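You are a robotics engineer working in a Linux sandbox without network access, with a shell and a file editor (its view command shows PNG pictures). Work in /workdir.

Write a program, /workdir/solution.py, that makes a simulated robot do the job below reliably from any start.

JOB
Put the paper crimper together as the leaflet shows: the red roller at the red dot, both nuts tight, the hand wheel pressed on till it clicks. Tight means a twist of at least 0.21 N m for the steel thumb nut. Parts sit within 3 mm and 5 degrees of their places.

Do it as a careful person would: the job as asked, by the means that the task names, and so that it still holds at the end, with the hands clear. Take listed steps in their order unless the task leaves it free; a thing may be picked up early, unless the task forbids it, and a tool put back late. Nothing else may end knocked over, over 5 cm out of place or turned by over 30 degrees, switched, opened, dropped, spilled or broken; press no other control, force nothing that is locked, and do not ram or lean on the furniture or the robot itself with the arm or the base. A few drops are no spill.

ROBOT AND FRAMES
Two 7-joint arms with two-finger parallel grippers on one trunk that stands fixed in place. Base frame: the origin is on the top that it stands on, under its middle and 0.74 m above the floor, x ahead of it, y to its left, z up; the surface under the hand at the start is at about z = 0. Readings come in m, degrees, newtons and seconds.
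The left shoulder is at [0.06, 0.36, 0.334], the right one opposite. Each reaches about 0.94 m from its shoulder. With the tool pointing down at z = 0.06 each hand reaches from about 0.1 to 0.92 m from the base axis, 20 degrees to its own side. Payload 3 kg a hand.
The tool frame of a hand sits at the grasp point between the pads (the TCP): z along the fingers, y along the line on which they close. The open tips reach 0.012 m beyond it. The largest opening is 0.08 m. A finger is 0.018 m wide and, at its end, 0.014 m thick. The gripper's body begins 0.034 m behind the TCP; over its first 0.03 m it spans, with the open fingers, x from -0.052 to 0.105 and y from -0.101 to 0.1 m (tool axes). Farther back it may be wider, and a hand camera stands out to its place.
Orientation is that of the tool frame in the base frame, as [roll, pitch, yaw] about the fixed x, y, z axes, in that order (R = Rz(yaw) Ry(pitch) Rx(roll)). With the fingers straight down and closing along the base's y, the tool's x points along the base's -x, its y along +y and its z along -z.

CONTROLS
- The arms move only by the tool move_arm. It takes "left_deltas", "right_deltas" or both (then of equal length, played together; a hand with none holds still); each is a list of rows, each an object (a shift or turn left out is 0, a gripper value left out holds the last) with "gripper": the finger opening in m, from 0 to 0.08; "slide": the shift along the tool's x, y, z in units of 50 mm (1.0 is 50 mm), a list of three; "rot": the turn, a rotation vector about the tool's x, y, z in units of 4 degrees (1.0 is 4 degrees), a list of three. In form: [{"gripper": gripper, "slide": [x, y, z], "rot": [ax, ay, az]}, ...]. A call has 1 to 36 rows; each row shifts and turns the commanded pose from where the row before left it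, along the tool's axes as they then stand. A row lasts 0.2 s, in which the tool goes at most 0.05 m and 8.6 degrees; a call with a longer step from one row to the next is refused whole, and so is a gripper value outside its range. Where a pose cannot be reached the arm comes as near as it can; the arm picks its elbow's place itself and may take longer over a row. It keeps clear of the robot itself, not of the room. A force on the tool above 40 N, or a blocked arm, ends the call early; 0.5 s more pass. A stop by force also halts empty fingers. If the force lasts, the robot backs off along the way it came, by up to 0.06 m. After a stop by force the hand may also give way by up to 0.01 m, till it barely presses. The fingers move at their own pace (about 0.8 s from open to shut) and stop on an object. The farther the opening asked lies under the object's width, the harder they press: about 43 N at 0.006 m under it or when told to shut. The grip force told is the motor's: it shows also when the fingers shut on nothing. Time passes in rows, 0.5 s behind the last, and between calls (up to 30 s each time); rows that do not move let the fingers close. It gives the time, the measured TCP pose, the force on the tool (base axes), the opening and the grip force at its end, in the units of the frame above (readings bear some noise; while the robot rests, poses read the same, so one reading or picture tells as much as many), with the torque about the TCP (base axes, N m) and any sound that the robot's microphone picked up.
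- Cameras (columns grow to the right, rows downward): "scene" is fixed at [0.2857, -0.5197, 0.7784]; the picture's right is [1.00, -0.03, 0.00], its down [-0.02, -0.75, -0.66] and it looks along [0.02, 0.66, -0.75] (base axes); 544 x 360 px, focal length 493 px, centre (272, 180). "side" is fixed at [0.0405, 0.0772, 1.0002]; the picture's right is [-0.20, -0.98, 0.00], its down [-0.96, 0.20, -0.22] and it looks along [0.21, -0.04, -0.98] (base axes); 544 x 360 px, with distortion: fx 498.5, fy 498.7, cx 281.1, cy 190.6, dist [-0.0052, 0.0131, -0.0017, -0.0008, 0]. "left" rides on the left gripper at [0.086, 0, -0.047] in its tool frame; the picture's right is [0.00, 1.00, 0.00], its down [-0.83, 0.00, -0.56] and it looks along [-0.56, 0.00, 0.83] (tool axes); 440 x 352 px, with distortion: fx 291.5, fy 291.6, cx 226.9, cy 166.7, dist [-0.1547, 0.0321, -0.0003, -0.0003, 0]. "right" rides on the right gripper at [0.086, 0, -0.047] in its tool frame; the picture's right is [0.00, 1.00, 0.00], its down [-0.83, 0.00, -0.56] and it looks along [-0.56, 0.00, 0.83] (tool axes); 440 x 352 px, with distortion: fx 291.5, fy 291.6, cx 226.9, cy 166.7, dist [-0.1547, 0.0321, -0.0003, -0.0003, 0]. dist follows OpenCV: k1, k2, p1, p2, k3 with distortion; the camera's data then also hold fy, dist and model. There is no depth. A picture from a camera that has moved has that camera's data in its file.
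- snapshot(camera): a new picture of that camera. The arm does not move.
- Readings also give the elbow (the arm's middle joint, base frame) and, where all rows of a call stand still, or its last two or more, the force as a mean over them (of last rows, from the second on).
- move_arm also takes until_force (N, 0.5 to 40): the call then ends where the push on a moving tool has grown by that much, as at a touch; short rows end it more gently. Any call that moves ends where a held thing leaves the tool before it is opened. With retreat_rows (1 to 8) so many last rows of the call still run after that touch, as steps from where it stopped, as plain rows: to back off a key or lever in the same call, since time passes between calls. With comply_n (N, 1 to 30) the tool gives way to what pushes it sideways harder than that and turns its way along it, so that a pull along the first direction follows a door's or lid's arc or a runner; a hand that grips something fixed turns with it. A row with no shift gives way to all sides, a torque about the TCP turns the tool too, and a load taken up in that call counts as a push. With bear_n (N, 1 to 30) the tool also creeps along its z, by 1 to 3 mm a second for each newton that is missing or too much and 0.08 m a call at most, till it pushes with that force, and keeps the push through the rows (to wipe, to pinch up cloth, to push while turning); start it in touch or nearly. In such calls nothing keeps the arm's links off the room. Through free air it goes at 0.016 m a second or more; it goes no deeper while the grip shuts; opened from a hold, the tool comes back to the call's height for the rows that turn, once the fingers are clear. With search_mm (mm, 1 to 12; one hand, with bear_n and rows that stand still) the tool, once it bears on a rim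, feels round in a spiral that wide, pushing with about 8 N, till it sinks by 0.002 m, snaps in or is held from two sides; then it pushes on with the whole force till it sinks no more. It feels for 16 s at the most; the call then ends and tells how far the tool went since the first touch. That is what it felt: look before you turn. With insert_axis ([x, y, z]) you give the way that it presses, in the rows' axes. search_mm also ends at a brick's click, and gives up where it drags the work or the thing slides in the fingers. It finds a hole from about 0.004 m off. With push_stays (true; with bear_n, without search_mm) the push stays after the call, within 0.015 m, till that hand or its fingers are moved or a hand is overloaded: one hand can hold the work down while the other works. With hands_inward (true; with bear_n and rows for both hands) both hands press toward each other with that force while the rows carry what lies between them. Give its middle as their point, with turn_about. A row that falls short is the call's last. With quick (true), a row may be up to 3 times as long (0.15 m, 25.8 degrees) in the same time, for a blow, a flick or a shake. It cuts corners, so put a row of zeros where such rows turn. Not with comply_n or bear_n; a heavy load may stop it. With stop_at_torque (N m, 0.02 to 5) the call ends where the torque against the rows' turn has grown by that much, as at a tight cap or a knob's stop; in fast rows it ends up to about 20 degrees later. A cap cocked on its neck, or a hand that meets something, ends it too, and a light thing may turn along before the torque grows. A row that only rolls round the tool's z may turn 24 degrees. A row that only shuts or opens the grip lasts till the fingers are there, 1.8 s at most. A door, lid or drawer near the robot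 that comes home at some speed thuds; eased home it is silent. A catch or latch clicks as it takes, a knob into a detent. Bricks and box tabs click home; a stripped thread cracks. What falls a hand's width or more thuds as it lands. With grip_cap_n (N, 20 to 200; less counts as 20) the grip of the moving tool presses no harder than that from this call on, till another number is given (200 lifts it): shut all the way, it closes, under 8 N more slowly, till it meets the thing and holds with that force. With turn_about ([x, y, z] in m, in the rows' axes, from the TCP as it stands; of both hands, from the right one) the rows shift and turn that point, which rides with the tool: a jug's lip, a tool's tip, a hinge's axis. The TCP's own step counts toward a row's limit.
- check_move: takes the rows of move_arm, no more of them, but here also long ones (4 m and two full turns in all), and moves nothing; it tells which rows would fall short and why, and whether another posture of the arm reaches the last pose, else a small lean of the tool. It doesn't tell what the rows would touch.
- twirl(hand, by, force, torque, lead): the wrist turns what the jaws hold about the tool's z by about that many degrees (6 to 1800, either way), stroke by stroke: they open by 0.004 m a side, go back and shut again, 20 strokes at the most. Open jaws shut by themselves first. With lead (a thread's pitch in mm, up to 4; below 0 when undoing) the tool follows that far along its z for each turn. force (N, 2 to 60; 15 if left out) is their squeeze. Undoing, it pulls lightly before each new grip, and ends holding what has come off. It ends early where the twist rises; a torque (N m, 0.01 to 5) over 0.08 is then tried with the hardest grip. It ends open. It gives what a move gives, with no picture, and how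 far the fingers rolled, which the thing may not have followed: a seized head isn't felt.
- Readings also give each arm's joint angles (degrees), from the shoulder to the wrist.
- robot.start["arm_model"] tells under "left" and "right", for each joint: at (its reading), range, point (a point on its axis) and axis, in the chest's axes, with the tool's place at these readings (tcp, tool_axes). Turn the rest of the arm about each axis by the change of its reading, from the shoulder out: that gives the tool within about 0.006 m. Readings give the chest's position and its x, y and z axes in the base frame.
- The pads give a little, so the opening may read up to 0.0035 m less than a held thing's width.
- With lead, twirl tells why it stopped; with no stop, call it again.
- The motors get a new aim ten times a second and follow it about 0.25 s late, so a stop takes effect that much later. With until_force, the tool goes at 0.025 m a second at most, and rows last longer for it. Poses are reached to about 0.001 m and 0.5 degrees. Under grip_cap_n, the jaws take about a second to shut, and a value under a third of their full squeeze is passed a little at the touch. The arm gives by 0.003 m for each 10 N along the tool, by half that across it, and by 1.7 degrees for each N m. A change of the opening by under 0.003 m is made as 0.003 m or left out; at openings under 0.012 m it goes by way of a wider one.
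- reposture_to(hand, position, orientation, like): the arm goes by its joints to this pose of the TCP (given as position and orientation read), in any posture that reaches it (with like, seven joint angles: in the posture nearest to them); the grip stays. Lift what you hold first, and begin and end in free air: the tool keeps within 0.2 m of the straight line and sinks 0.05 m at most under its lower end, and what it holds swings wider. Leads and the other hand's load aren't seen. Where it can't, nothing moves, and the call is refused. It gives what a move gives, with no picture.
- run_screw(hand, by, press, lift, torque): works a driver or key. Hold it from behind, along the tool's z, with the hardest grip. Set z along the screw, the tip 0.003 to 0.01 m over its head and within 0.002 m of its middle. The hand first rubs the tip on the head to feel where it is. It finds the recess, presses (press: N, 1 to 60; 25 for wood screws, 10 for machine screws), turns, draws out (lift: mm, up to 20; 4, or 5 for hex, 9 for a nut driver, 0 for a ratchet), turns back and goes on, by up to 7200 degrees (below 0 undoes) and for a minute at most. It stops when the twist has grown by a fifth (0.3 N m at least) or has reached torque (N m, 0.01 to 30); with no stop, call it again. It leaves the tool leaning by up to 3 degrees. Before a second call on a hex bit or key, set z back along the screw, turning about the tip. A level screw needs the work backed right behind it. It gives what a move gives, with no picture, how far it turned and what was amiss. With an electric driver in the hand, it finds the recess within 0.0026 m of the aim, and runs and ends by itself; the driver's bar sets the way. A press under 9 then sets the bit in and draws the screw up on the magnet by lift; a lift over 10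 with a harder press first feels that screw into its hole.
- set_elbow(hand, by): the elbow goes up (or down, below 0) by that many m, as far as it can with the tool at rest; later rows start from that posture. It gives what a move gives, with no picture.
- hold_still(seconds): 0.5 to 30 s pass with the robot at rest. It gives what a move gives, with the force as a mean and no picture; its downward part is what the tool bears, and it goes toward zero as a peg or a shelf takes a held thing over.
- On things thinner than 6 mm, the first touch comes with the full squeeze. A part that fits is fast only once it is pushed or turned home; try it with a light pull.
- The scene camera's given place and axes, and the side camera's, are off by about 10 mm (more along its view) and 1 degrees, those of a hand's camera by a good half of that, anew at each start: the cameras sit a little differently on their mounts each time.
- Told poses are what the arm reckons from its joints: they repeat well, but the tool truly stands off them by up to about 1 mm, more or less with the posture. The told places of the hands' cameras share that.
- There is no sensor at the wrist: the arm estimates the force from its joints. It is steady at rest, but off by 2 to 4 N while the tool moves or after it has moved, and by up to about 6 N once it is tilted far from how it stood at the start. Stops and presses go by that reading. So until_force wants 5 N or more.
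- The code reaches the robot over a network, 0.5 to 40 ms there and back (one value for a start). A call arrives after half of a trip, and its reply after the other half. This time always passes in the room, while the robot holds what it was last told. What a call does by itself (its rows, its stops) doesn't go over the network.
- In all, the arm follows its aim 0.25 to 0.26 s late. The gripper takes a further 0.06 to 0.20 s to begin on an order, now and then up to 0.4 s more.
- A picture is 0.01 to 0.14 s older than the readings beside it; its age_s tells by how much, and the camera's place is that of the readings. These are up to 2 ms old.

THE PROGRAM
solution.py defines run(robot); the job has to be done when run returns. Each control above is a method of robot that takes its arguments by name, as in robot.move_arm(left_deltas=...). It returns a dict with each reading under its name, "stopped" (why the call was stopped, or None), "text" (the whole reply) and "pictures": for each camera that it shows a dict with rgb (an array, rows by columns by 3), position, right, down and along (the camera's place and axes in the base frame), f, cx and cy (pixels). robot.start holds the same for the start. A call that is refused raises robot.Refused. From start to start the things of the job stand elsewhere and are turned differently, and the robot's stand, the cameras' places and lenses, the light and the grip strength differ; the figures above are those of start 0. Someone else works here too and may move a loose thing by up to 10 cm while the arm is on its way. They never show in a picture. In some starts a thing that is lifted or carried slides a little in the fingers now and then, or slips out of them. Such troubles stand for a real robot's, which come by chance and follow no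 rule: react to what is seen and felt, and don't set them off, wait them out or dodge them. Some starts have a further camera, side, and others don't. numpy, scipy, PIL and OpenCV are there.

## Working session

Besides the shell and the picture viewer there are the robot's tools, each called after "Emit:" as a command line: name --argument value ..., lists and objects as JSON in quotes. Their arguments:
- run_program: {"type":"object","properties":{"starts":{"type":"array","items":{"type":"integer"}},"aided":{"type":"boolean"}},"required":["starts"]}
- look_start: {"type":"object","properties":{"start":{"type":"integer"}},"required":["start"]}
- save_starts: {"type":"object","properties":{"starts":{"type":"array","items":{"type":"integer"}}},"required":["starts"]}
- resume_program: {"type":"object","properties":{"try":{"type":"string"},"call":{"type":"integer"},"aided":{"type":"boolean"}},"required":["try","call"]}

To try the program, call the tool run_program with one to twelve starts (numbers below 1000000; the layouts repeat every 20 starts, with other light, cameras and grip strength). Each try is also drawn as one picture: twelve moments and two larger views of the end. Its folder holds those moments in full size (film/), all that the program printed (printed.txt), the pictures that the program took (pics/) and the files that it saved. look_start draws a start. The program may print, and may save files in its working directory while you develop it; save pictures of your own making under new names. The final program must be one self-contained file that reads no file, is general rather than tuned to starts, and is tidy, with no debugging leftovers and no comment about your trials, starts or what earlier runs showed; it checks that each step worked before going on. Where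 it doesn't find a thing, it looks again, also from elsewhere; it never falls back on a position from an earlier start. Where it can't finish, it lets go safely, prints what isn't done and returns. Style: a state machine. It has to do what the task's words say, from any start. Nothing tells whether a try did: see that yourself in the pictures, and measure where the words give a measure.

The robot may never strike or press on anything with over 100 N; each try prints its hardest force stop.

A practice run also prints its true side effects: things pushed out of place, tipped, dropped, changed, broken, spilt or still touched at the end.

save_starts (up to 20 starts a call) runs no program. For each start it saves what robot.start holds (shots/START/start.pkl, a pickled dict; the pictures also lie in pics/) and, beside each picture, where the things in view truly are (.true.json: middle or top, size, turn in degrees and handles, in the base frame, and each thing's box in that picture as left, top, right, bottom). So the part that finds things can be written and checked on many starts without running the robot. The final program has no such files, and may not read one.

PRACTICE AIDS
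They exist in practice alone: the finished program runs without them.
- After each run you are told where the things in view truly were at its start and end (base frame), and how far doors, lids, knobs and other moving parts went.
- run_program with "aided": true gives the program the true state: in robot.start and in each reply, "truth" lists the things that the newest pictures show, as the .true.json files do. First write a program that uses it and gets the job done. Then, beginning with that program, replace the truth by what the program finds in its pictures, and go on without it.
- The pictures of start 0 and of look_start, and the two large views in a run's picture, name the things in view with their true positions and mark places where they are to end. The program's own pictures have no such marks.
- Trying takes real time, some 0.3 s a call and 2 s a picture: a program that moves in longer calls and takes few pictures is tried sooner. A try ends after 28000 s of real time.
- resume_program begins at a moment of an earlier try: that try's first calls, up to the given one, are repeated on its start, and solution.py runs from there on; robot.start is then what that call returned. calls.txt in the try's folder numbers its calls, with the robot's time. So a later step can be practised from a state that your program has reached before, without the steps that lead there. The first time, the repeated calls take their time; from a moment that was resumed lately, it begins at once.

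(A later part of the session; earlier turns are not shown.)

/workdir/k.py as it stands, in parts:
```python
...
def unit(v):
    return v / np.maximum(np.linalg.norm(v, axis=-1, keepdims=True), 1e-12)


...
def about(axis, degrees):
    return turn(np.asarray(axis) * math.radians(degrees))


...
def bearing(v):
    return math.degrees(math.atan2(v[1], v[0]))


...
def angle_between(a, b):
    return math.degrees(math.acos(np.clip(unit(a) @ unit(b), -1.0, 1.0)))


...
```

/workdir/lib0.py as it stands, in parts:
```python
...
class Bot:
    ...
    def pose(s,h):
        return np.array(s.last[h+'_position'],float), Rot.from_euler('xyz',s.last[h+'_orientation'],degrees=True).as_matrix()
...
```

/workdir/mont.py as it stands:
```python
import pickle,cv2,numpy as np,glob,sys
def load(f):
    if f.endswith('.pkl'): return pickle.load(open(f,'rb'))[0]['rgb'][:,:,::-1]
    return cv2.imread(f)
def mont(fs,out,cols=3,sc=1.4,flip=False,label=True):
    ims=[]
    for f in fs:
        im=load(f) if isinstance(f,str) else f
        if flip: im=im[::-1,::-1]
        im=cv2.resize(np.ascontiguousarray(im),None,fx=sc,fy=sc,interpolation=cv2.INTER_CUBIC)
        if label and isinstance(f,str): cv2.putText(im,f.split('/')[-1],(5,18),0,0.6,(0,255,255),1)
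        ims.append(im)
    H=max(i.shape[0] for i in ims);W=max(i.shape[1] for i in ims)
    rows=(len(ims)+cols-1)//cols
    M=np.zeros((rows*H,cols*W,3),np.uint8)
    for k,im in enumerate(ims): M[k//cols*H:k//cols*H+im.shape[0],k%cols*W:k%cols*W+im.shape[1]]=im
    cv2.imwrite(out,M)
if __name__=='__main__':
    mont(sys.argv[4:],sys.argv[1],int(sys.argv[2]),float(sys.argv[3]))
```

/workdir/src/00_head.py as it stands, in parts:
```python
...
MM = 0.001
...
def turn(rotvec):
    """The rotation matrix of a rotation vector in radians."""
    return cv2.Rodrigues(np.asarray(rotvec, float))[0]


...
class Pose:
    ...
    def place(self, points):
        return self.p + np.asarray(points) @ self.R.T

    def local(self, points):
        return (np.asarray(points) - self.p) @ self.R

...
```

```bash
cd /workdir
cat > src/10_view.py <<'E'


# ---------------------------------------------------------------- pictures

def finger_boxes(opening):
    """The two fingers as boxes (low corner, high corner) in the tool frame."""
    half = opening / 2
    boxes = []
    for side in (1, -1):
        for inner, outer, wide, near, far in ((0.0, 0.015, 0.009, 0.012, -0.008),
                                              (0.004, 0.022, 0.010, -0.008, -0.018),
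                                              (0.009, 0.028, 0.011, -0.018, -0.034)):
            ys = sorted((side * (half + inner), side * (half + outer)))
            boxes.append(((-wide, ys[0], far), (wide, ys[1], near)))
    return np.array(boxes)


def box_corners(box):
    return np.array(list(itertools.product(*zip(*box))))


def sample(image, uv):
    """The picture's values at the places uv, whatever the shape of that array."""
    places = uv.reshape(-1, uv.shape[-2], 2).astype(np.float32)
    values = cv2.remap(image, places, None, cv2.INTER_LINEAR, borderMode=cv2.BORDER_CONSTANT)
    return values.reshape(uv.shape[:-1] + image.shape[2:])


def ramp(values, low, high):
    return np.clip((values - low) / (high - low), 0.0, 1.0)


class Mount:
    """What is learnt about a hand camera: how it truly sits, and how it sees grey."""

    def __init__(self):
        self.error = np.zeros(6)
        self.grey = None


class View:
    """A picture of a hand camera, with the pose of that hand."""

    def __init__(self, picture, mount, tool, opening):
        axes = np.array([picture["right"], picture["down"], picture["along"]], float).T
        self.told = Pose(np.array(picture["position"], float), Rotation.from_matrix(axes).as_matrix())
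        self.mount, self.tool = mount, tool
        self.focal = np.array([picture["f"], picture.get("fy", picture["f"])], float)
        self.centre = np.array([picture["cx"], picture["cy"]], float)
        self.lens = np.array(picture.get("dist", np.zeros(5)), float)
        self.rgb = np.asarray(picture["rgb"], np.float32)
        self.opening = opening
        self.cues = {}

    @property
    def eye(self):
        return self.told @ Pose(self.mount.error[:3], turn(self.mount.error[3:]))

    def project(self, points):
        q = self.eye.local(points)
        x, y = (np.clip(q[..., i] / np.maximum(q[..., 2], 1e-3), -1.3, 1.3) for i in (0, 1))
        k1, k2, p1, p2, k3 = self.lens
        r = x * x + y * y
        radial = 1 + r * (k1 + r * (k2 + r * k3))
        bent = np.stack([x * radial + 2 * p1 * x * y + p2 * (r + 2 * x * x),
                         y * radial + p1 * (r + 2 * y * y) + 2 * p2 * x * y], -1)
        return self.centre + self.focal * bent

    def slopes(self, points):
        """The points' places in the picture, and how these move per metre along x, y and z."""
        uv = self.project(points[:, None] + 1e-4 * np.eye(4, 3, -1))
        return uv[:, 0], (uv[:, 1:] - uv[:, :1]) / 1e-4

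    @cached_property
    def open(self):
        """1 where the picture shows the room, 0 on the fingers and at the border."""
        mask = np.zeros(self.rgb.shape[:2], np.uint8)
        mask[3:-3, 3:-3] = 1
        grow = np.array([[-1.0], [1.0]]) * (0.7 * MM if self.mount.error.any() else 6 * MM)
        for box in finger_boxes(self.opening):
            outline = cv2.convexHull(self.project(self.tool.place(box_corners(box + grow))).astype(np.int32))
            cv2.fillConvexPoly(mask, outline, 0)
        return mask.astype(np.float32)

    def shows(self, points):
        return sample(self.open, self.project(points)) > 0.9

    def table_colour(self):
        """The median colour of the work area, most of which is bare table."""
        places = np.array(list(itertools.product(np.arange(*AREA[0], 0.01), np.arange(*AREA[1], 0.01), [0.0])))
        return np.median(sample(self.rgb, self.project(places))[self.shows(places)], axis=0)

    @cached_property
    def image(self):
        """The picture, scaled so that the table is about 1 in all three colours."""
        return cv2.GaussianBlur(self.rgb, (0, 0), 0.6) / self.mount.grey.astype(np.float32)

    @cached_property
    def grain(self):
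        """Per pixel: the edge's doubled direction as a vector, of length near 1 at a clear edge."""
        dx, dy = (cv2.Scharr(self.image, cv2.CV_32F, i, 1 - i) / 32 for i in (1, 0))
        xx, yy, xy = (dx * dx).mean(2), (dy * dy).mean(2), (dx * dy).mean(2)
        return np.dstack([xx - yy, 2 * xy]) / (xx + yy + FAINT ** 2)[..., None]

    def cue(self, name):
        """A map from 0 to 1 of how much each pixel looks like the named material."""
        if name not in self.cues:
            r, g, b = cv2.split(self.image + np.float32(0.03))
            warmth, yellowness = (r - b) / r, (g - b) / np.maximum(r - b, 0.05)
            self.cues[name] = {
                "green": lambda: ramp((g - r) / g, 0.06, 0.16) * ramp((g - b) / g, 0.0, 0.06),
                "red": lambda: ramp((r - g) / r, 0.2, 0.4) * ramp(yellowness, 0.3, 0.15),
                "wood": lambda: ramp(warmth, 0.2, 0.35) * ramp(yellowness, 0.25, 0.35) * ramp(yellowness, 0.66, 0.58),
                "brass": lambda: ramp(warmth, 0.2, 0.45) * ramp(yellowness, 0.53, 0.62),
                "dark": lambda: ramp(cv2.max(r, g), 0.8, 0.55),
                "paper": lambda: ramp(g, 1.1, 1.3) * ramp(warmth, 0.35, 0.25),
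                "pale": lambda: (ramp(cv2.GaussianBlur(np.linalg.norm(self.grain, axis=2), (0, 0), 2.0), 0.1, 0.6)
                                 * ramp((np.maximum(r, g) - np.minimum(r, b)) / g, 0.35, 0.2) * ramp(g, 0.4, 0.6)),
            }[name]().astype(np.float32)
        return self.cues[name]
E
cat > src/05_dims.py <<'E'


# ---------------------------------------------------------------- the bench

AREA = ((0.09, 0.66), (-0.30, 0.50))
FAINT = 0.025
E
sed -i 's/^from dataclasses import .*/from dataclasses import dataclass, field, replace\nfrom functools import cached_property/' src/00_head.py
cat > build.sh <<'E'
#!/bin/sh
cd /workdir; cat src/*.py > k.py; cp k.py solution.py
for f in "$@"; do cat $f >> solution.py; done
E
chmod +x build.sh; ./build.sh
cat > data.py <<'E'
from k import *
import k as K, pickle, glob, truth
STARTS=[0,1,2,4,6,7,9,11,12,13,15,16,17]
def load(i):
    f=f'runs/011_start{i}/views.pkl' if i!=6 else 'runs/010_start6/views.pkl'
    raw=pickle.load(open('/workdir/'+f,'rb'))
    mounts={'left':Mount(),'right':Mount()}
    vs=[]; tr={}
    for x in raw:
        v=View(x['pic'],mounts[x['hand']],Pose(x['p'],x['R']),x['w']); v.tag=x['tag']; v.hand=x['hand']; vs.append(v)
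        for t in x['truth']: tr[(t['name'],tuple(t['centre']))]=t
    for h in mounts:
        mounts[h].grey=np.median([v.table_colour() for v in vs if v.hand==h and v.tag=='survey'],axis=0)
    return vs,mounts,[tr[k] for k in sorted(tr)]
E
python3 -c "
from data import *
from mont import mont
np.set_printoptions(precision=2,suppress=True,linewidth=200)
ims=[]
for i in STARTS:
    vs,m,tr=load(i)
    tc=np.array([v.table_colour() for v in vs if v.hand=='right'])
    print(i,m['right'].grey,m['left'].grey,(tc[:12,1]/m['right'].grey[1]))
    if i in (6,13,17,9):
        v=vs[2]
        ims.append(np.clip(v.image[:,:,::-1]*130*(0.5+0.5*v.open[...,None]),0,255).astype(np.uint8))
        ims.append((np.dstack([v.cue('wood'),v.cue('green'),v.cue('red')])*255).astype(np.uint8))
        ims.append((np.dstack([v.cue('dark'),v.cue('brass'),v.cue('brass')])*255).astype(np.uint8))
        ims.append((np.dstack([v.cue('paper'),v.cue('pale'),v.cue('pale')])*255).astype(np.uint8))
mont(ims,'v/m.png',4,1.0)
"
```

```text
0 [108.78 104.88  89.59] [111.14 107.01  91.82] [1.12 1.09 0.9  1.   0.95 1.23 1.11 0.91 0.97 0.79 0.87 0.93]
1 [121.19 116.41 106.35] [126.44 119.71 102.47] [1.08 1.   0.94 0.77 0.98 1.01 1.1  1.   1.03 0.75 0.73 0.83]
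2 [111.57 108.61 101.06] [126.68 134.82 126.7 ] [1.08 1.   0.97 0.94 0.94 1.05 1.06 1.   1.12 0.82 0.85 0.88]
4 [138.91 134.28 114.48] [150.06 151.03 134.5 ] [1.02 1.05 1.01 0.87 0.91 0.96 1.   0.85 1.02 0.77 0.89 0.95]
6 [110.   101.81  92.67] [142.84 137.25 122.11] [1.12 1.13 0.95 0.87 1.   1.13 1.14 0.92 0.99 0.81 0.81 0.99]
7 [124.01 120.97 107.11] [119.38 120.35 106.18] [1.09 1.   0.97 0.86 0.9  1.01 1.13 0.91 1.03 0.77 0.81 0.85]
9 [129.19 127.59 122.51] [124.96 131.16 124.41] [1.13 1.11 0.99 0.78 0.95 1.   1.04 0.9  1.04 0.69 0.75 0.88]
11 [125.48 127.   119.18] [124.03 126.2  111.06] [0.99 1.05 1.   0.85 0.99 1.02 1.06 1.01 0.97 1.02 1.02 0.95]
12 [145.53 141.13 123.37] [133.35 124.9  113.31] [1.06 1.06 0.88 0.88 0.91 1.   1.07 0.97 1.1  0.72 0.74 0.73]
13 [128.09 126.56 117.5 ] [136.42 135.88 121.6 ] [1.07 0.98 0.89 0.83 1.02 1.09 1.18 0.91 1.   0.75 0.75 0.98]
15 [151.22 147.34 133.46] [158.79 156.95 142.69] [1.06 1.05 0.96 0.79 1.   0.97 1.07 0.93 1.03 0.84 0.86 0.99]
16 [139.23 131.85 116.91] [157.41 147.94 132.  ] [1.12 0.98 0.89 0.78 0.95 1.11 1.25 1.01 1.   0.85 0.93 1.03]
17 [120.46 119.44 120.44] [125.35 122.9  116.62] [1.05 0.97 0.98 0.89 1.   1.13 1.05 0.86 1.04 0.79 0.71 0.9 ]
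```

View /workdir/v/m.png

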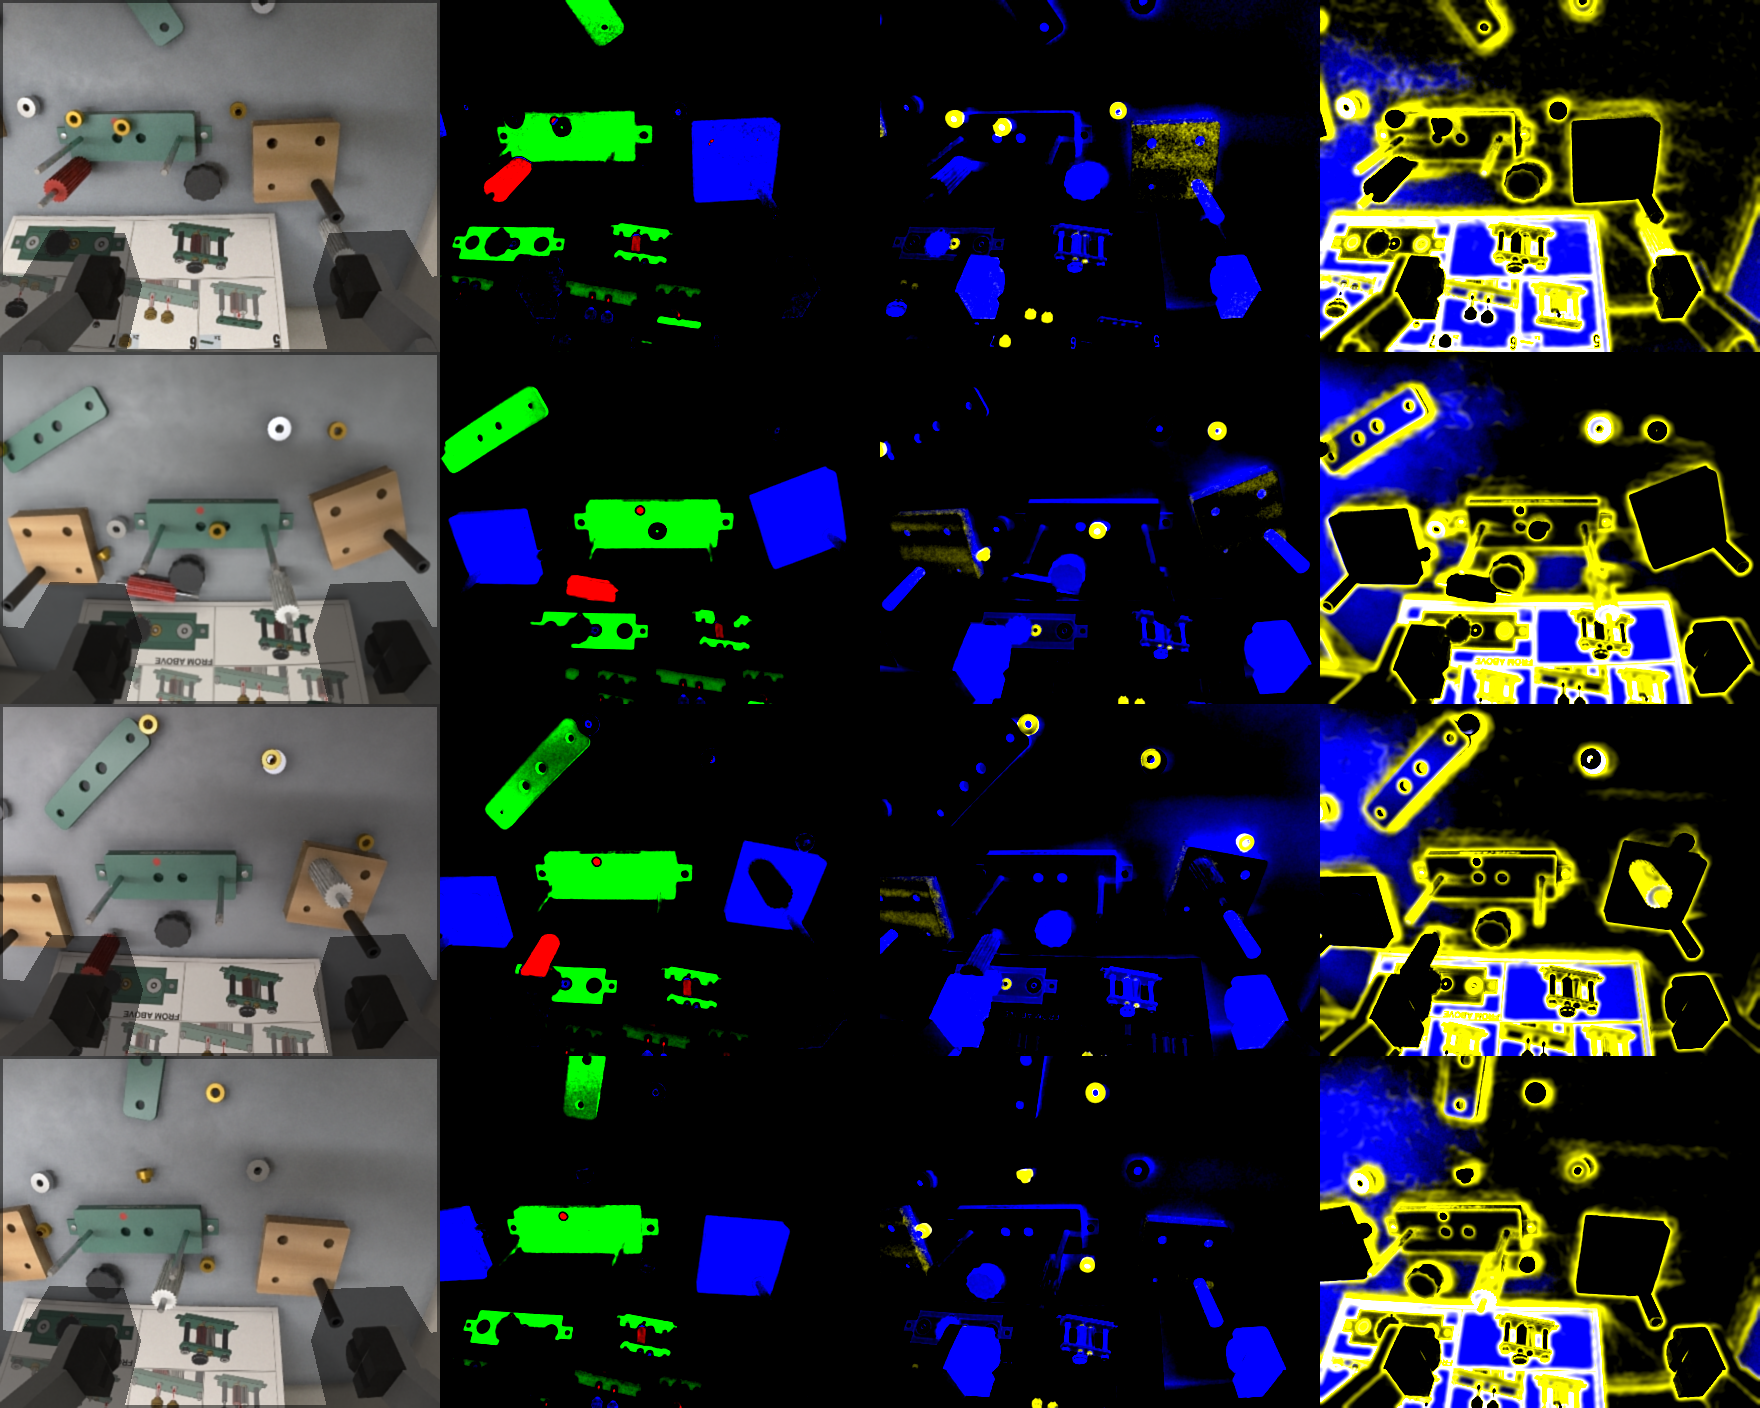

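```bash
cd /workdir; cat > src/15_shapes.py <<'E'


# ---------------------------------------------------------------- the parts

def circle(x, y, z, radius, step=1.6 * MM):
    """Points on a level circle and their tangents."""
    angles = np.linspace(0, 2 * np.pi, max(16, round(2 * np.pi * radius / step)), endpoint=False)
    cos, sin, zero = np.cos(angles), np.sin(angles), np.zeros_like(angles)
    return np.stack([x + radius * cos, y + radius * sin, z + zero], 1), np.stack([-sin, cos, zero], 1)


def segment(a, b, step=4 * MM):
    """Points along a straight edge and their tangents."""
    a, b = np.array(a, float), np.array(b, float)
    count = max(2, round(np.linalg.norm(b - a) / step))
    shares = (np.arange(count)[:, None] + 0.5) / count
    return a + shares * (b - a), np.tile(unit(b - a), (count, 1))


def rim(half_x, half_y, z, corner):
    """The four straight sides of a level rectangle with rounded corners."""
    return ([segment((corner - half_x, y, z), (half_x - corner, y, z)) for y in (-half_y, half_y)]
            + [segment((x, corner - half_y, z), (x, half_y - corner, z)) for x in (-half_x, half_x)])


@dataclass(eq=False)
class Shape:
    """A rigid thing as upright cylinders (x, y, bottom, top, radius), boxes and visible edges."""

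    name: str
    cue: str
    rounds: np.ndarray
    boxes: np.ndarray
    lines: list
    tilts: tuple = (0,)
    is_round: bool = False

    @cached_property
    def edges(self):
        return tuple(np.vstack(column) for column in zip(*self.lines))

    @cached_property
    def skin(self):
        """Points all over the surface, 4 mm apart at most."""
        points = []
        for x, y, bottom, top, radius in self.rounds:
            heights = np.linspace(bottom, top, math.ceil((top - bottom) / (4 * MM)) + 1)
            points += [circle(x, y, z, radius, 4 * MM)[0] for z in heights]
            points += [circle(x, y, z, r, 5 * MM)[0] for z in (bottom, top)
                       for r in np.arange(radius - 5 * MM, 0, -5 * MM)]
        for low, high in self.boxes:
            ticks = [np.linspace(a, b, math.ceil((b - a) / (5 * MM)) + 1) for a, b in zip(low, high)]
            grid = np.stack(np.meshgrid(*ticks), -1).reshape(-1, 3)
            points.append(grid[((grid == low) | (grid == high)).any(1)])
        return np.vstack(points)

    @cached_property
    def size(self):
        return np.linalg.norm(self.skin, axis=1).max()

    @cached_property
    def half(self):
        return self.skin[:, 2].max()

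    @cached_property
    def radius(self):
        return self.rounds[:, 4].max()

    def outline(self, eye):
        """The edges as seen from eye, with the contour lines of the cylinders."""
        lines = [self.edges]
        for x, y, bottom, top, radius in self.rounds:
            away = math.hypot(eye[0] - x, eye[1] - y)
            if away > 1.5 * radius:
                for side in (1, -1):
                    angle = math.atan2(eye[1] - y, eye[0] - x) + side * math.acos(radius / away)
                    foot = (x + radius * math.cos(angle), y + radius * math.sin(angle))
                    lines.append(segment((*foot, bottom), (*foot, top), 2 * MM))
        return tuple(np.vstack(column) for column in zip(*lines))

    def hides(self, points, eye, grow):
        """Which of the points lie behind this shape, seen from eye."""
        ray = eye - points
        ray[np.abs(ray) < 1e-9] = 1e-9
        hidden = np.zeros(len(points), bool)
        for x, y, bottom, top, radius in self.rounds:
            u, v = points[:, 0] - x, points[:, 1] - y
            a = ray[:, 0] ** 2 + ray[:, 1] ** 2
            middle = -(u * ray[:, 0] + v * ray[:, 1]) / a
            spread = np.sqrt(np.maximum(middle ** 2 - (u * u + v * v - (radius + grow) ** 2) / a, 0))
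            ends = np.sort((np.array([[bottom - grow], [top + grow]]) - points[:, 2]) / ray[:, 2], 0)
            hidden |= np.maximum(np.maximum(ends[0], middle - spread), 0) < np.minimum(ends[1], middle + spread)
        for low, high in self.boxes:
            a, b = (low - grow - points) / ray, (high + grow - points) / ray
            hidden |= np.maximum(np.minimum(a, b).max(1), 0) < np.maximum(a, b).min(1)
        return hidden


def lathe(name, cue, steps, bores=(0, 0), tilts=(0,)):
    """A round part from its steps (length, radius) in mm, from the foot up, about its middle."""
    levels = np.cumsum([0] + [length for length, _ in steps]) * MM
    levels -= levels[-1] / 2
    rounds = np.array([(0, 0, levels[i], levels[i + 1], radius * MM) for i, (_, radius) in enumerate(steps)])
    lines = [circle(0, 0, z, radius) for _, _, bottom, top, radius in rounds for z in (bottom, top)]
    lines += [circle(0, 0, z, bore * MM) for z, bore in zip(levels[[0, -1]], bores) if bore]
    return Shape(name, cue, rounds, np.zeros((0, 2, 3)), lines, tilts, is_round=True)


def slab(name, cue, size, corner, marks, rounds=(), boxes=()):
    """A flat part from its size, the circles (x, y, radius) on its top and what is added, in mm."""
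    half = np.array(size) * MM / 2
    lines = rim(half[0], half[1], half[2], corner * MM) + rim(half[0], half[1], -half[2], corner * MM)
    lines += [circle(x * MM, y * MM, half[2], radius * MM) for x, y, radius in marks]
    return Shape(name, cue, np.array(rounds).reshape(-1, 5) * MM,
                 np.array([(-half, half), *np.array(boxes).reshape(-1, 2, 3) * MM]), lines)


# The base's x runs from the red roller's hole to the other one.
BASE = slab("base", "green", (168, 64, 18), 4, [(-15.5, 0, 7.1), (15.5, 0, 7.1), (-15.5, 22, 5)],
            rounds=[(x, 0, 9, 115, 4) for x in (-66, 66)], boxes=[((-106, -11, -9), (106, 11, -5))])
PLATE = slab("plate", "green", (164, 40, 10), 9, [(-66, 0, 4.9), (-15.5, 0, 7.1), (15.5, 0, 7.1), (66, 0, 4.9)])
BLOCK = slab("parts block", "wood", (110, 110, 26), 5, [(-31, -31, 7), (31, -31, 7), (-31, 31, 5)])
BUSH = lathe("bush", "brass", [(6, 6.5), (10, 10.5)], (4.5, 4.5), (0, 180, 90, 56))
NUT = lathe("nut", "pale", [(7, 9), (11, 14)], (4.5, 4.5), (0, 180, 90, 54))
WHEEL = lathe("hand wheel", "dark", [(13, 11), (14, 25.3)], (4.2, 0), (0, 180, 42))
SLEEVE = lathe("sleeve", "dark", [(80, 9)], (5, 5), (0, 90))
DRIVE = lathe("red roller", "red", [(20, 4), (70, 14.7), (34, 4)], tilts=(0, 90))
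IDLER = lathe("idle roller", "pale", [(20, 4), (70, 14.7), (20, 4)], tilts=(0, 90))


@dataclass(eq=False)
class Thing:
    shape: Shape
    pose: Pose
    fixed: bool = False
    score: float = 0.0

    @property
    def skin(self):
        return self.pose.place(self.shape.skin)

    @property
    def tilt(self):
        return angle_between(self.pose.axis, Z)

    def end(self, side):
        """The middle of its top (1) or of its foot (-1)."""
        return self.pose.p + side * self.shape.half * self.pose.axis


def resting(shape, place, floor, tilt=0.0, yaw=0.0):
    """The shape lying on a floor with its middle over place and its top leaning toward yaw."""
    R = about(Z, yaw) @ about(Y, tilt)
    return Thing(shape, Pose(np.array([place[0], place[1], floor - (shape.skin @ R[2]).min()]), R))
E
cat > src/20_fit.py <<'E'


# ---------------------------------------------------------------- fitting shapes to pictures

def freedom(shifts=(), spins=()):
    """The ways in which a fit may move a thing, as columns scaled to the doubt in each.

    Shifts are vectors in m, spins are vectors in degrees.
    """
    return np.array([np.r_[shift, 0, 0, 0] for shift in shifts]
                    + [np.r_[0, 0, 0, np.radians(spin)] for spin in spins]).reshape(-1, 6).T


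def on_floor(thing, doubt=5 * MM):
    """A thing at rest can slide, and turn about the vertical."""
    return freedom([X * doubt, Y * doubt], [Z * 10])


def visible_edges(thing, view, others):
    """The thing's edges in a picture: points, pixels, normals, and pixels per metre along x, y, z."""
    eye = view.eye.p
    own_eye = thing.pose.local(eye)
    points, tangents = thing.shape.outline(own_eye)
    keep = ~thing.shape.hides(points, own_eye, -0.25 * MM)
    points, tangents = thing.pose.place(points[keep]), tangents[keep] @ thing.pose.R.T
    keep = np.ones(len(points), bool)
    sight = unit(thing.pose.p - eye)
    for other in others:
        near = np.linalg.norm(np.cross(other.pose.p - eye, sight)) < other.shape.size + thing.shape.size
        if near and other is not thing:
            keep &= ~other.shape.hides(other.pose.local(points), other.pose.local(eye), -0.5 * MM)
    uv, slopes = view.slopes(points)
    keep &= sample(view.open, uv) > 0.9
    along = unit(np.einsum("ni,nij->nj", tangents[keep], slopes[keep]))
    return points[keep], uv[keep], along[:, ::-1] * [1, -1], slopes[keep]


def alignment(view, uv, normals):
    """From -1 to 1: whether the picture has an edge across these normals at these pixels."""
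    doubled = np.stack([normals[:, 0] ** 2 - normals[:, 1] ** 2, 2 * normals[:, 0] * normals[:, 1]], 1)
    return (sample(view.grain, uv) * doubled).sum(-1)


def nearest_edges(view, uv, normals, reach):
    """How many pixels along each normal the picture's edge lies, and how far to trust it."""
    steps = np.arange(-math.ceil(3 * reach) - 2, math.ceil(3 * reach) + 3) / 2
    profile = sample(view.image, uv[:, None] + steps[:, None] * normals[:, None])
    rise = np.sqrt(((profile[:, 2:] - profile[:, :-2]) ** 2).mean(2))
    before, here, after = rise[:, :-2], rise[:, 1:-1], rise[:, 2:]
    appeal = (here >= before) * (here > after) * np.sqrt(here) * np.exp(-0.5 * (steps[2:-2] / reach) ** 2)
    best = np.arange(len(uv)), appeal.argmax(1)
    bend = np.maximum(2 * here[best] - before[best] - after[best], 1e-6)
    offsets = steps[2:-2][best[1]] + np.clip((after[best] - before[best]) / bend, -1, 1) / 4
    trust = np.maximum(alignment(view, uv + offsets[:, None] * normals, normals), 0) * (appeal[best] > 0)
    return offsets, trust


def fit(things, ways, views, others=(), reaches=(3, 2, 1.5, 1, 1), mount=None):
    """Moves the things, each in its ways, till their edges match the pictures; with them a mount."""
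    ends = np.cumsum([0] + [way.shape[1] for way in ways] + [6 if mount else 0])
    moved = np.zeros(ends[-1])
    if mount:
        moved[-6:] = mount.error / MOUNT_DOUBT
    for reach in reaches:
        normal, pull = np.eye(len(moved)), -moved.copy()
        for (i, thing), view in itertools.product(enumerate(things), views):
            points, uv, normals, slopes = visible_edges(thing, view, others)
            if len(points) < 6:
                continue
            offsets, trust = nearest_edges(view, uv, normals, reach)
            rate = np.einsum("nij,nj->ni", slopes, normals)
            J = np.zeros((len(points), len(moved)))
            J[:, ends[i]:ends[i + 1]] = np.hstack([rate, np.cross(points - thing.pose.p, rate)]) @ ways[i]
            if view.mount is mount:
                eye = view.eye
                J[:, -6:] = -np.hstack([rate @ eye.R, np.cross(points - eye.p, rate) @ eye.R]) * MOUNT_DOUBT
            weight = trust / (1 + (offsets / (0.7 * reach)) ** 2)
            normal += J.T @ (J * weight[:, None])
            pull += J.T @ (weight * offsets)
        step = np.linalg.solve(normal, pull)
        moved += step
        for i, thing in enumerate(things):
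            change = ways[i] @ step[ends[i]:ends[i + 1]]
            thing.pose = Pose(thing.pose.p + change[:3], turn(change[3:]) @ thing.pose.R)
        if mount:
            mount.error = moved[-6:] * MOUNT_DOUBT


def agreement(thing, views, others=()):
    """From 0 to 1: the share of the thing's visible edges that the pictures bear out."""
    total, count = 0.0, 10
    for view in views:
        _, uv, normals, _ = visible_edges(thing, view, others)
        if len(uv):
            offsets, trust = nearest_edges(view, uv, normals, 1.0)
            total += (trust * np.exp(-0.5 * (offsets / 0.8) ** 2)).sum()
            count += len(uv)
    return total / count


def best_shift(thing, shifts, views, others=()):
    """The shift among those given at which the edges match best, and how well they do."""
    total, count = np.zeros(len(shifts)), 10
    for view in views:
        _, uv, normals, slopes = visible_edges(thing, view, others)
        if len(uv):
            total += alignment(view, uv + np.einsum("mi,nij->mnj", shifts, slopes), normals).sum(1)
            count += len(uv)
    return shifts[total.argmax()], total.max() / count


def lattice(*spans):
    """All sums of steps along some directions; each span is (direction, reach, step)."""
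    lines = [np.arange(-round(reach / step), round(reach / step) + 1)[:, None] * step * direction
             for direction, reach, step in spans]
    return np.array([sum(parts) for parts in itertools.product(*lines)])
E
cat >> src/05_dims.py <<'E'
MOUNT_DOUBT = np.array([5 * MM, 5 * MM, 8 * MM, 0.015, 0.015, 0.015])
E
cat > src/25_find.py <<'E'


# ---------------------------------------------------------------- finding things

CELL = 2 * MM
GRID = np.stack(np.meshgrid(np.arange(*AREA[0], CELL), np.arange(*AREA[1], CELL), [0.0], indexing="ij"), -1)[:, :, 0]


def consensus(views, cue, height, grid=GRID):
    """A map of the bench: how much the pictures agree on that material at that height."""
    total, seen = np.zeros(grid.shape[:2]), np.zeros(grid.shape[:2])
    for view in views:
        uv = view.project(grid + height * Z)
        shown = sample(view.open, uv)
        total += shown * sample(view.cue(cue), uv)
        seen += shown
    return total / (seen + 0.5)


def patches(views, shape, height):
    """Rectangular patches of a flat shape's material and size, as first guesses of its pose."""
    mask = ndimage.binary_fill_holes(consensus(views, shape.cue, height) > 0.45)
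    width, length = np.sort(shape.boxes[0, 1, :2]) * 2
    labels, count = ndimage.label(ndimage.binary_opening(mask, iterations=round(0.3 * width / CELL)))
    found = []
    for label in range(1, count + 1):
        centre, sides, yaw = cv2.minAreaRect(GRID[labels == label][:, :2].astype(np.float32))
        if np.allclose(np.sort(sides), (width, length), atol=0.35 * width):
            misfit = np.abs(np.sort(sides) - (width, length)).sum()
            found.append((misfit, resting(shape, centre, 0.0, yaw=yaw + 90 * (sides[1] > sides[0]))))
    return [thing for _, thing in sorted(found, key=lambda pair: pair[0])]
E
./build.sh; cat > draw.py <<'E'
from k import *
def overlay(v,things,others=None,sc=3,crop=None,size=60):
    im=cv2.resize(np.clip(v.image[:,:,::-1]*130,0,255).astype(np.uint8),None,fx=sc,fy=sc,interpolation=cv2.INTER_CUBIC)
    for t in things:
        _,uv,_,_=visible_edges(t,v,things if others is None else others)
        for u in (uv+0.5)*sc-0.5: cv2.circle(im,(int(round(u[0]*8)),int(round(u[1]*8))),6,(255,0,255),-1,cv2.LINE_AA,3)
    if crop is not None:
        c=v.project(np.array(crop))*sc; im=cv2.copyMakeBorder(im,*[size*sc]*4,0)
        x,y=np.clip(c.astype(int),0,[440*sc,352*sc]); im=im[y:y+2*size*sc,x:x+2*size*sc]
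    return np.ascontiguousarray(im)
E
python3 -c "
from data import *
import time
np.set_printoptions(precision=1,suppress=True,linewidth=200)
for i in STARTS:
    vs,m,tr=load(i)
    sv=[v for v in vs if v.tag=='survey' and v.hand=='right']
    print(i,[(s.name,t.pose.p*1000,round(bearing(t.pose.R[:,0]))) for s,h in((BASE,.018),(PLATE,.01),(BLOCK,.026)) for t in patches(sv,s,h)])
"
```

```text
0 [('base', array([309.,  78.,   9.]), 90), ('base', array([144.2, -15.5,   9. ]), 57), ('plate', array([138.2, -13.8,   5. ]), 56), ('parts block', array([370.5, 284.5,  13. ]), 45), ('parts block', array([ 327.5, -152.5,   13. ]), 45)]
1 [('base', array([408., 123.,   9.]), 90), ('base', array([187.6, -14. ,   9. ]), 147), ('plate', array([183. , -13.8,   5. ]), 150), ('parts block', array([453., -93.,  13.]), 135), ('parts block', array([416., 364.,  13.]), 117)]
2 [('base', array([171.3, -19.6,   9. ]), 25), ('plate', array([167. , -19.8,   5. ]), 24), ('parts block', array([437., 300.,  13.]), 45), ('parts block', array([ 443.5, -131.5,   13. ]), 135)]
4 [('base', array([407.2,  73.1,   9. ]), 89), ('plate', array([253.2, 226.5,   5. ]), 119), ('parts block', array([ 384.5, -144.5,   13. ]), 135), ('parts block', array([454.5, 301.5,  13. ]), 135)]
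6 [('base', array([359.,  72.,   9.]), 90), ('base', array([181.,  94.,   9.]), 33), ('plate', array([176.2,  93.7,   5. ]), 32), ('parts block', array([390.5, 282.5,  13. ]), 135), ('parts block', array([ 306., -167.,   13.]), 45)]
7 [('base', array([408.,  78.,   9.]), 90), ('plate', array([252.2, 310.5,   5. ]), 79), ('parts block', array([ 427., -143.,   13.]), 45), ('parts block', array([443., 283.,  13.]), 90)]
9 [('plate', array([282.6, -27.7,   5. ]), 115), ('parts block', array([442.1, -49.2,  13. ]), 93), ('parts block', array([394., 366.,  13.]), 117)]
11 [('base', array([356.6, 431.4,   9. ]), 167), ('plate', array([356.7, 440.5,   5. ]), 167), ('parts block', array([ 448., -124.,   13.]), 45), ('parts block', array([431.5, 280.5,  13. ]), 135)]
12 [('base', array([404.,  69.,   9.]), 90), ('plate', array([202. ,  28.8,   5. ]), 79), ('parts block', array([448.5, 307.5,  13. ]), 135), ('parts block', array([ 439.5, -172.5,   13. ]), 135)]
13 [('base', array([408., 122.,   9.]), 90), ('plate', array([278.9,  36.3,   5. ]), 130), ('parts block', array([469., -99.,  13.]), 180), ('parts block', array([443., 323.,  13.]), 45)]
15 [('base', array([406., 121.,   9.]), 90), ('plate', array([229.8,  12.4,   5. ]), 162), ('parts block', array([339.5, 310.5,  13. ]), 135)]
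16 [('base', array([182.2, 161.5,   9. ]), 124), ('plate', array([176.7, 164.2,   5. ]), 126), ('parts block', array([ 353., -102.,   13.]), 135), ('parts block', array([396.5, 334.5,  13. ]), 135)]
17 [('base', array([186.4, 108. ,   9. ]), 168), ('plate', array([182.6, 108. ,   5. ]), 168), ('parts block', array([ 430.5, -128.5,   13. ]), 45), ('parts block', array([440., 287.,  13.]), 135)]
```

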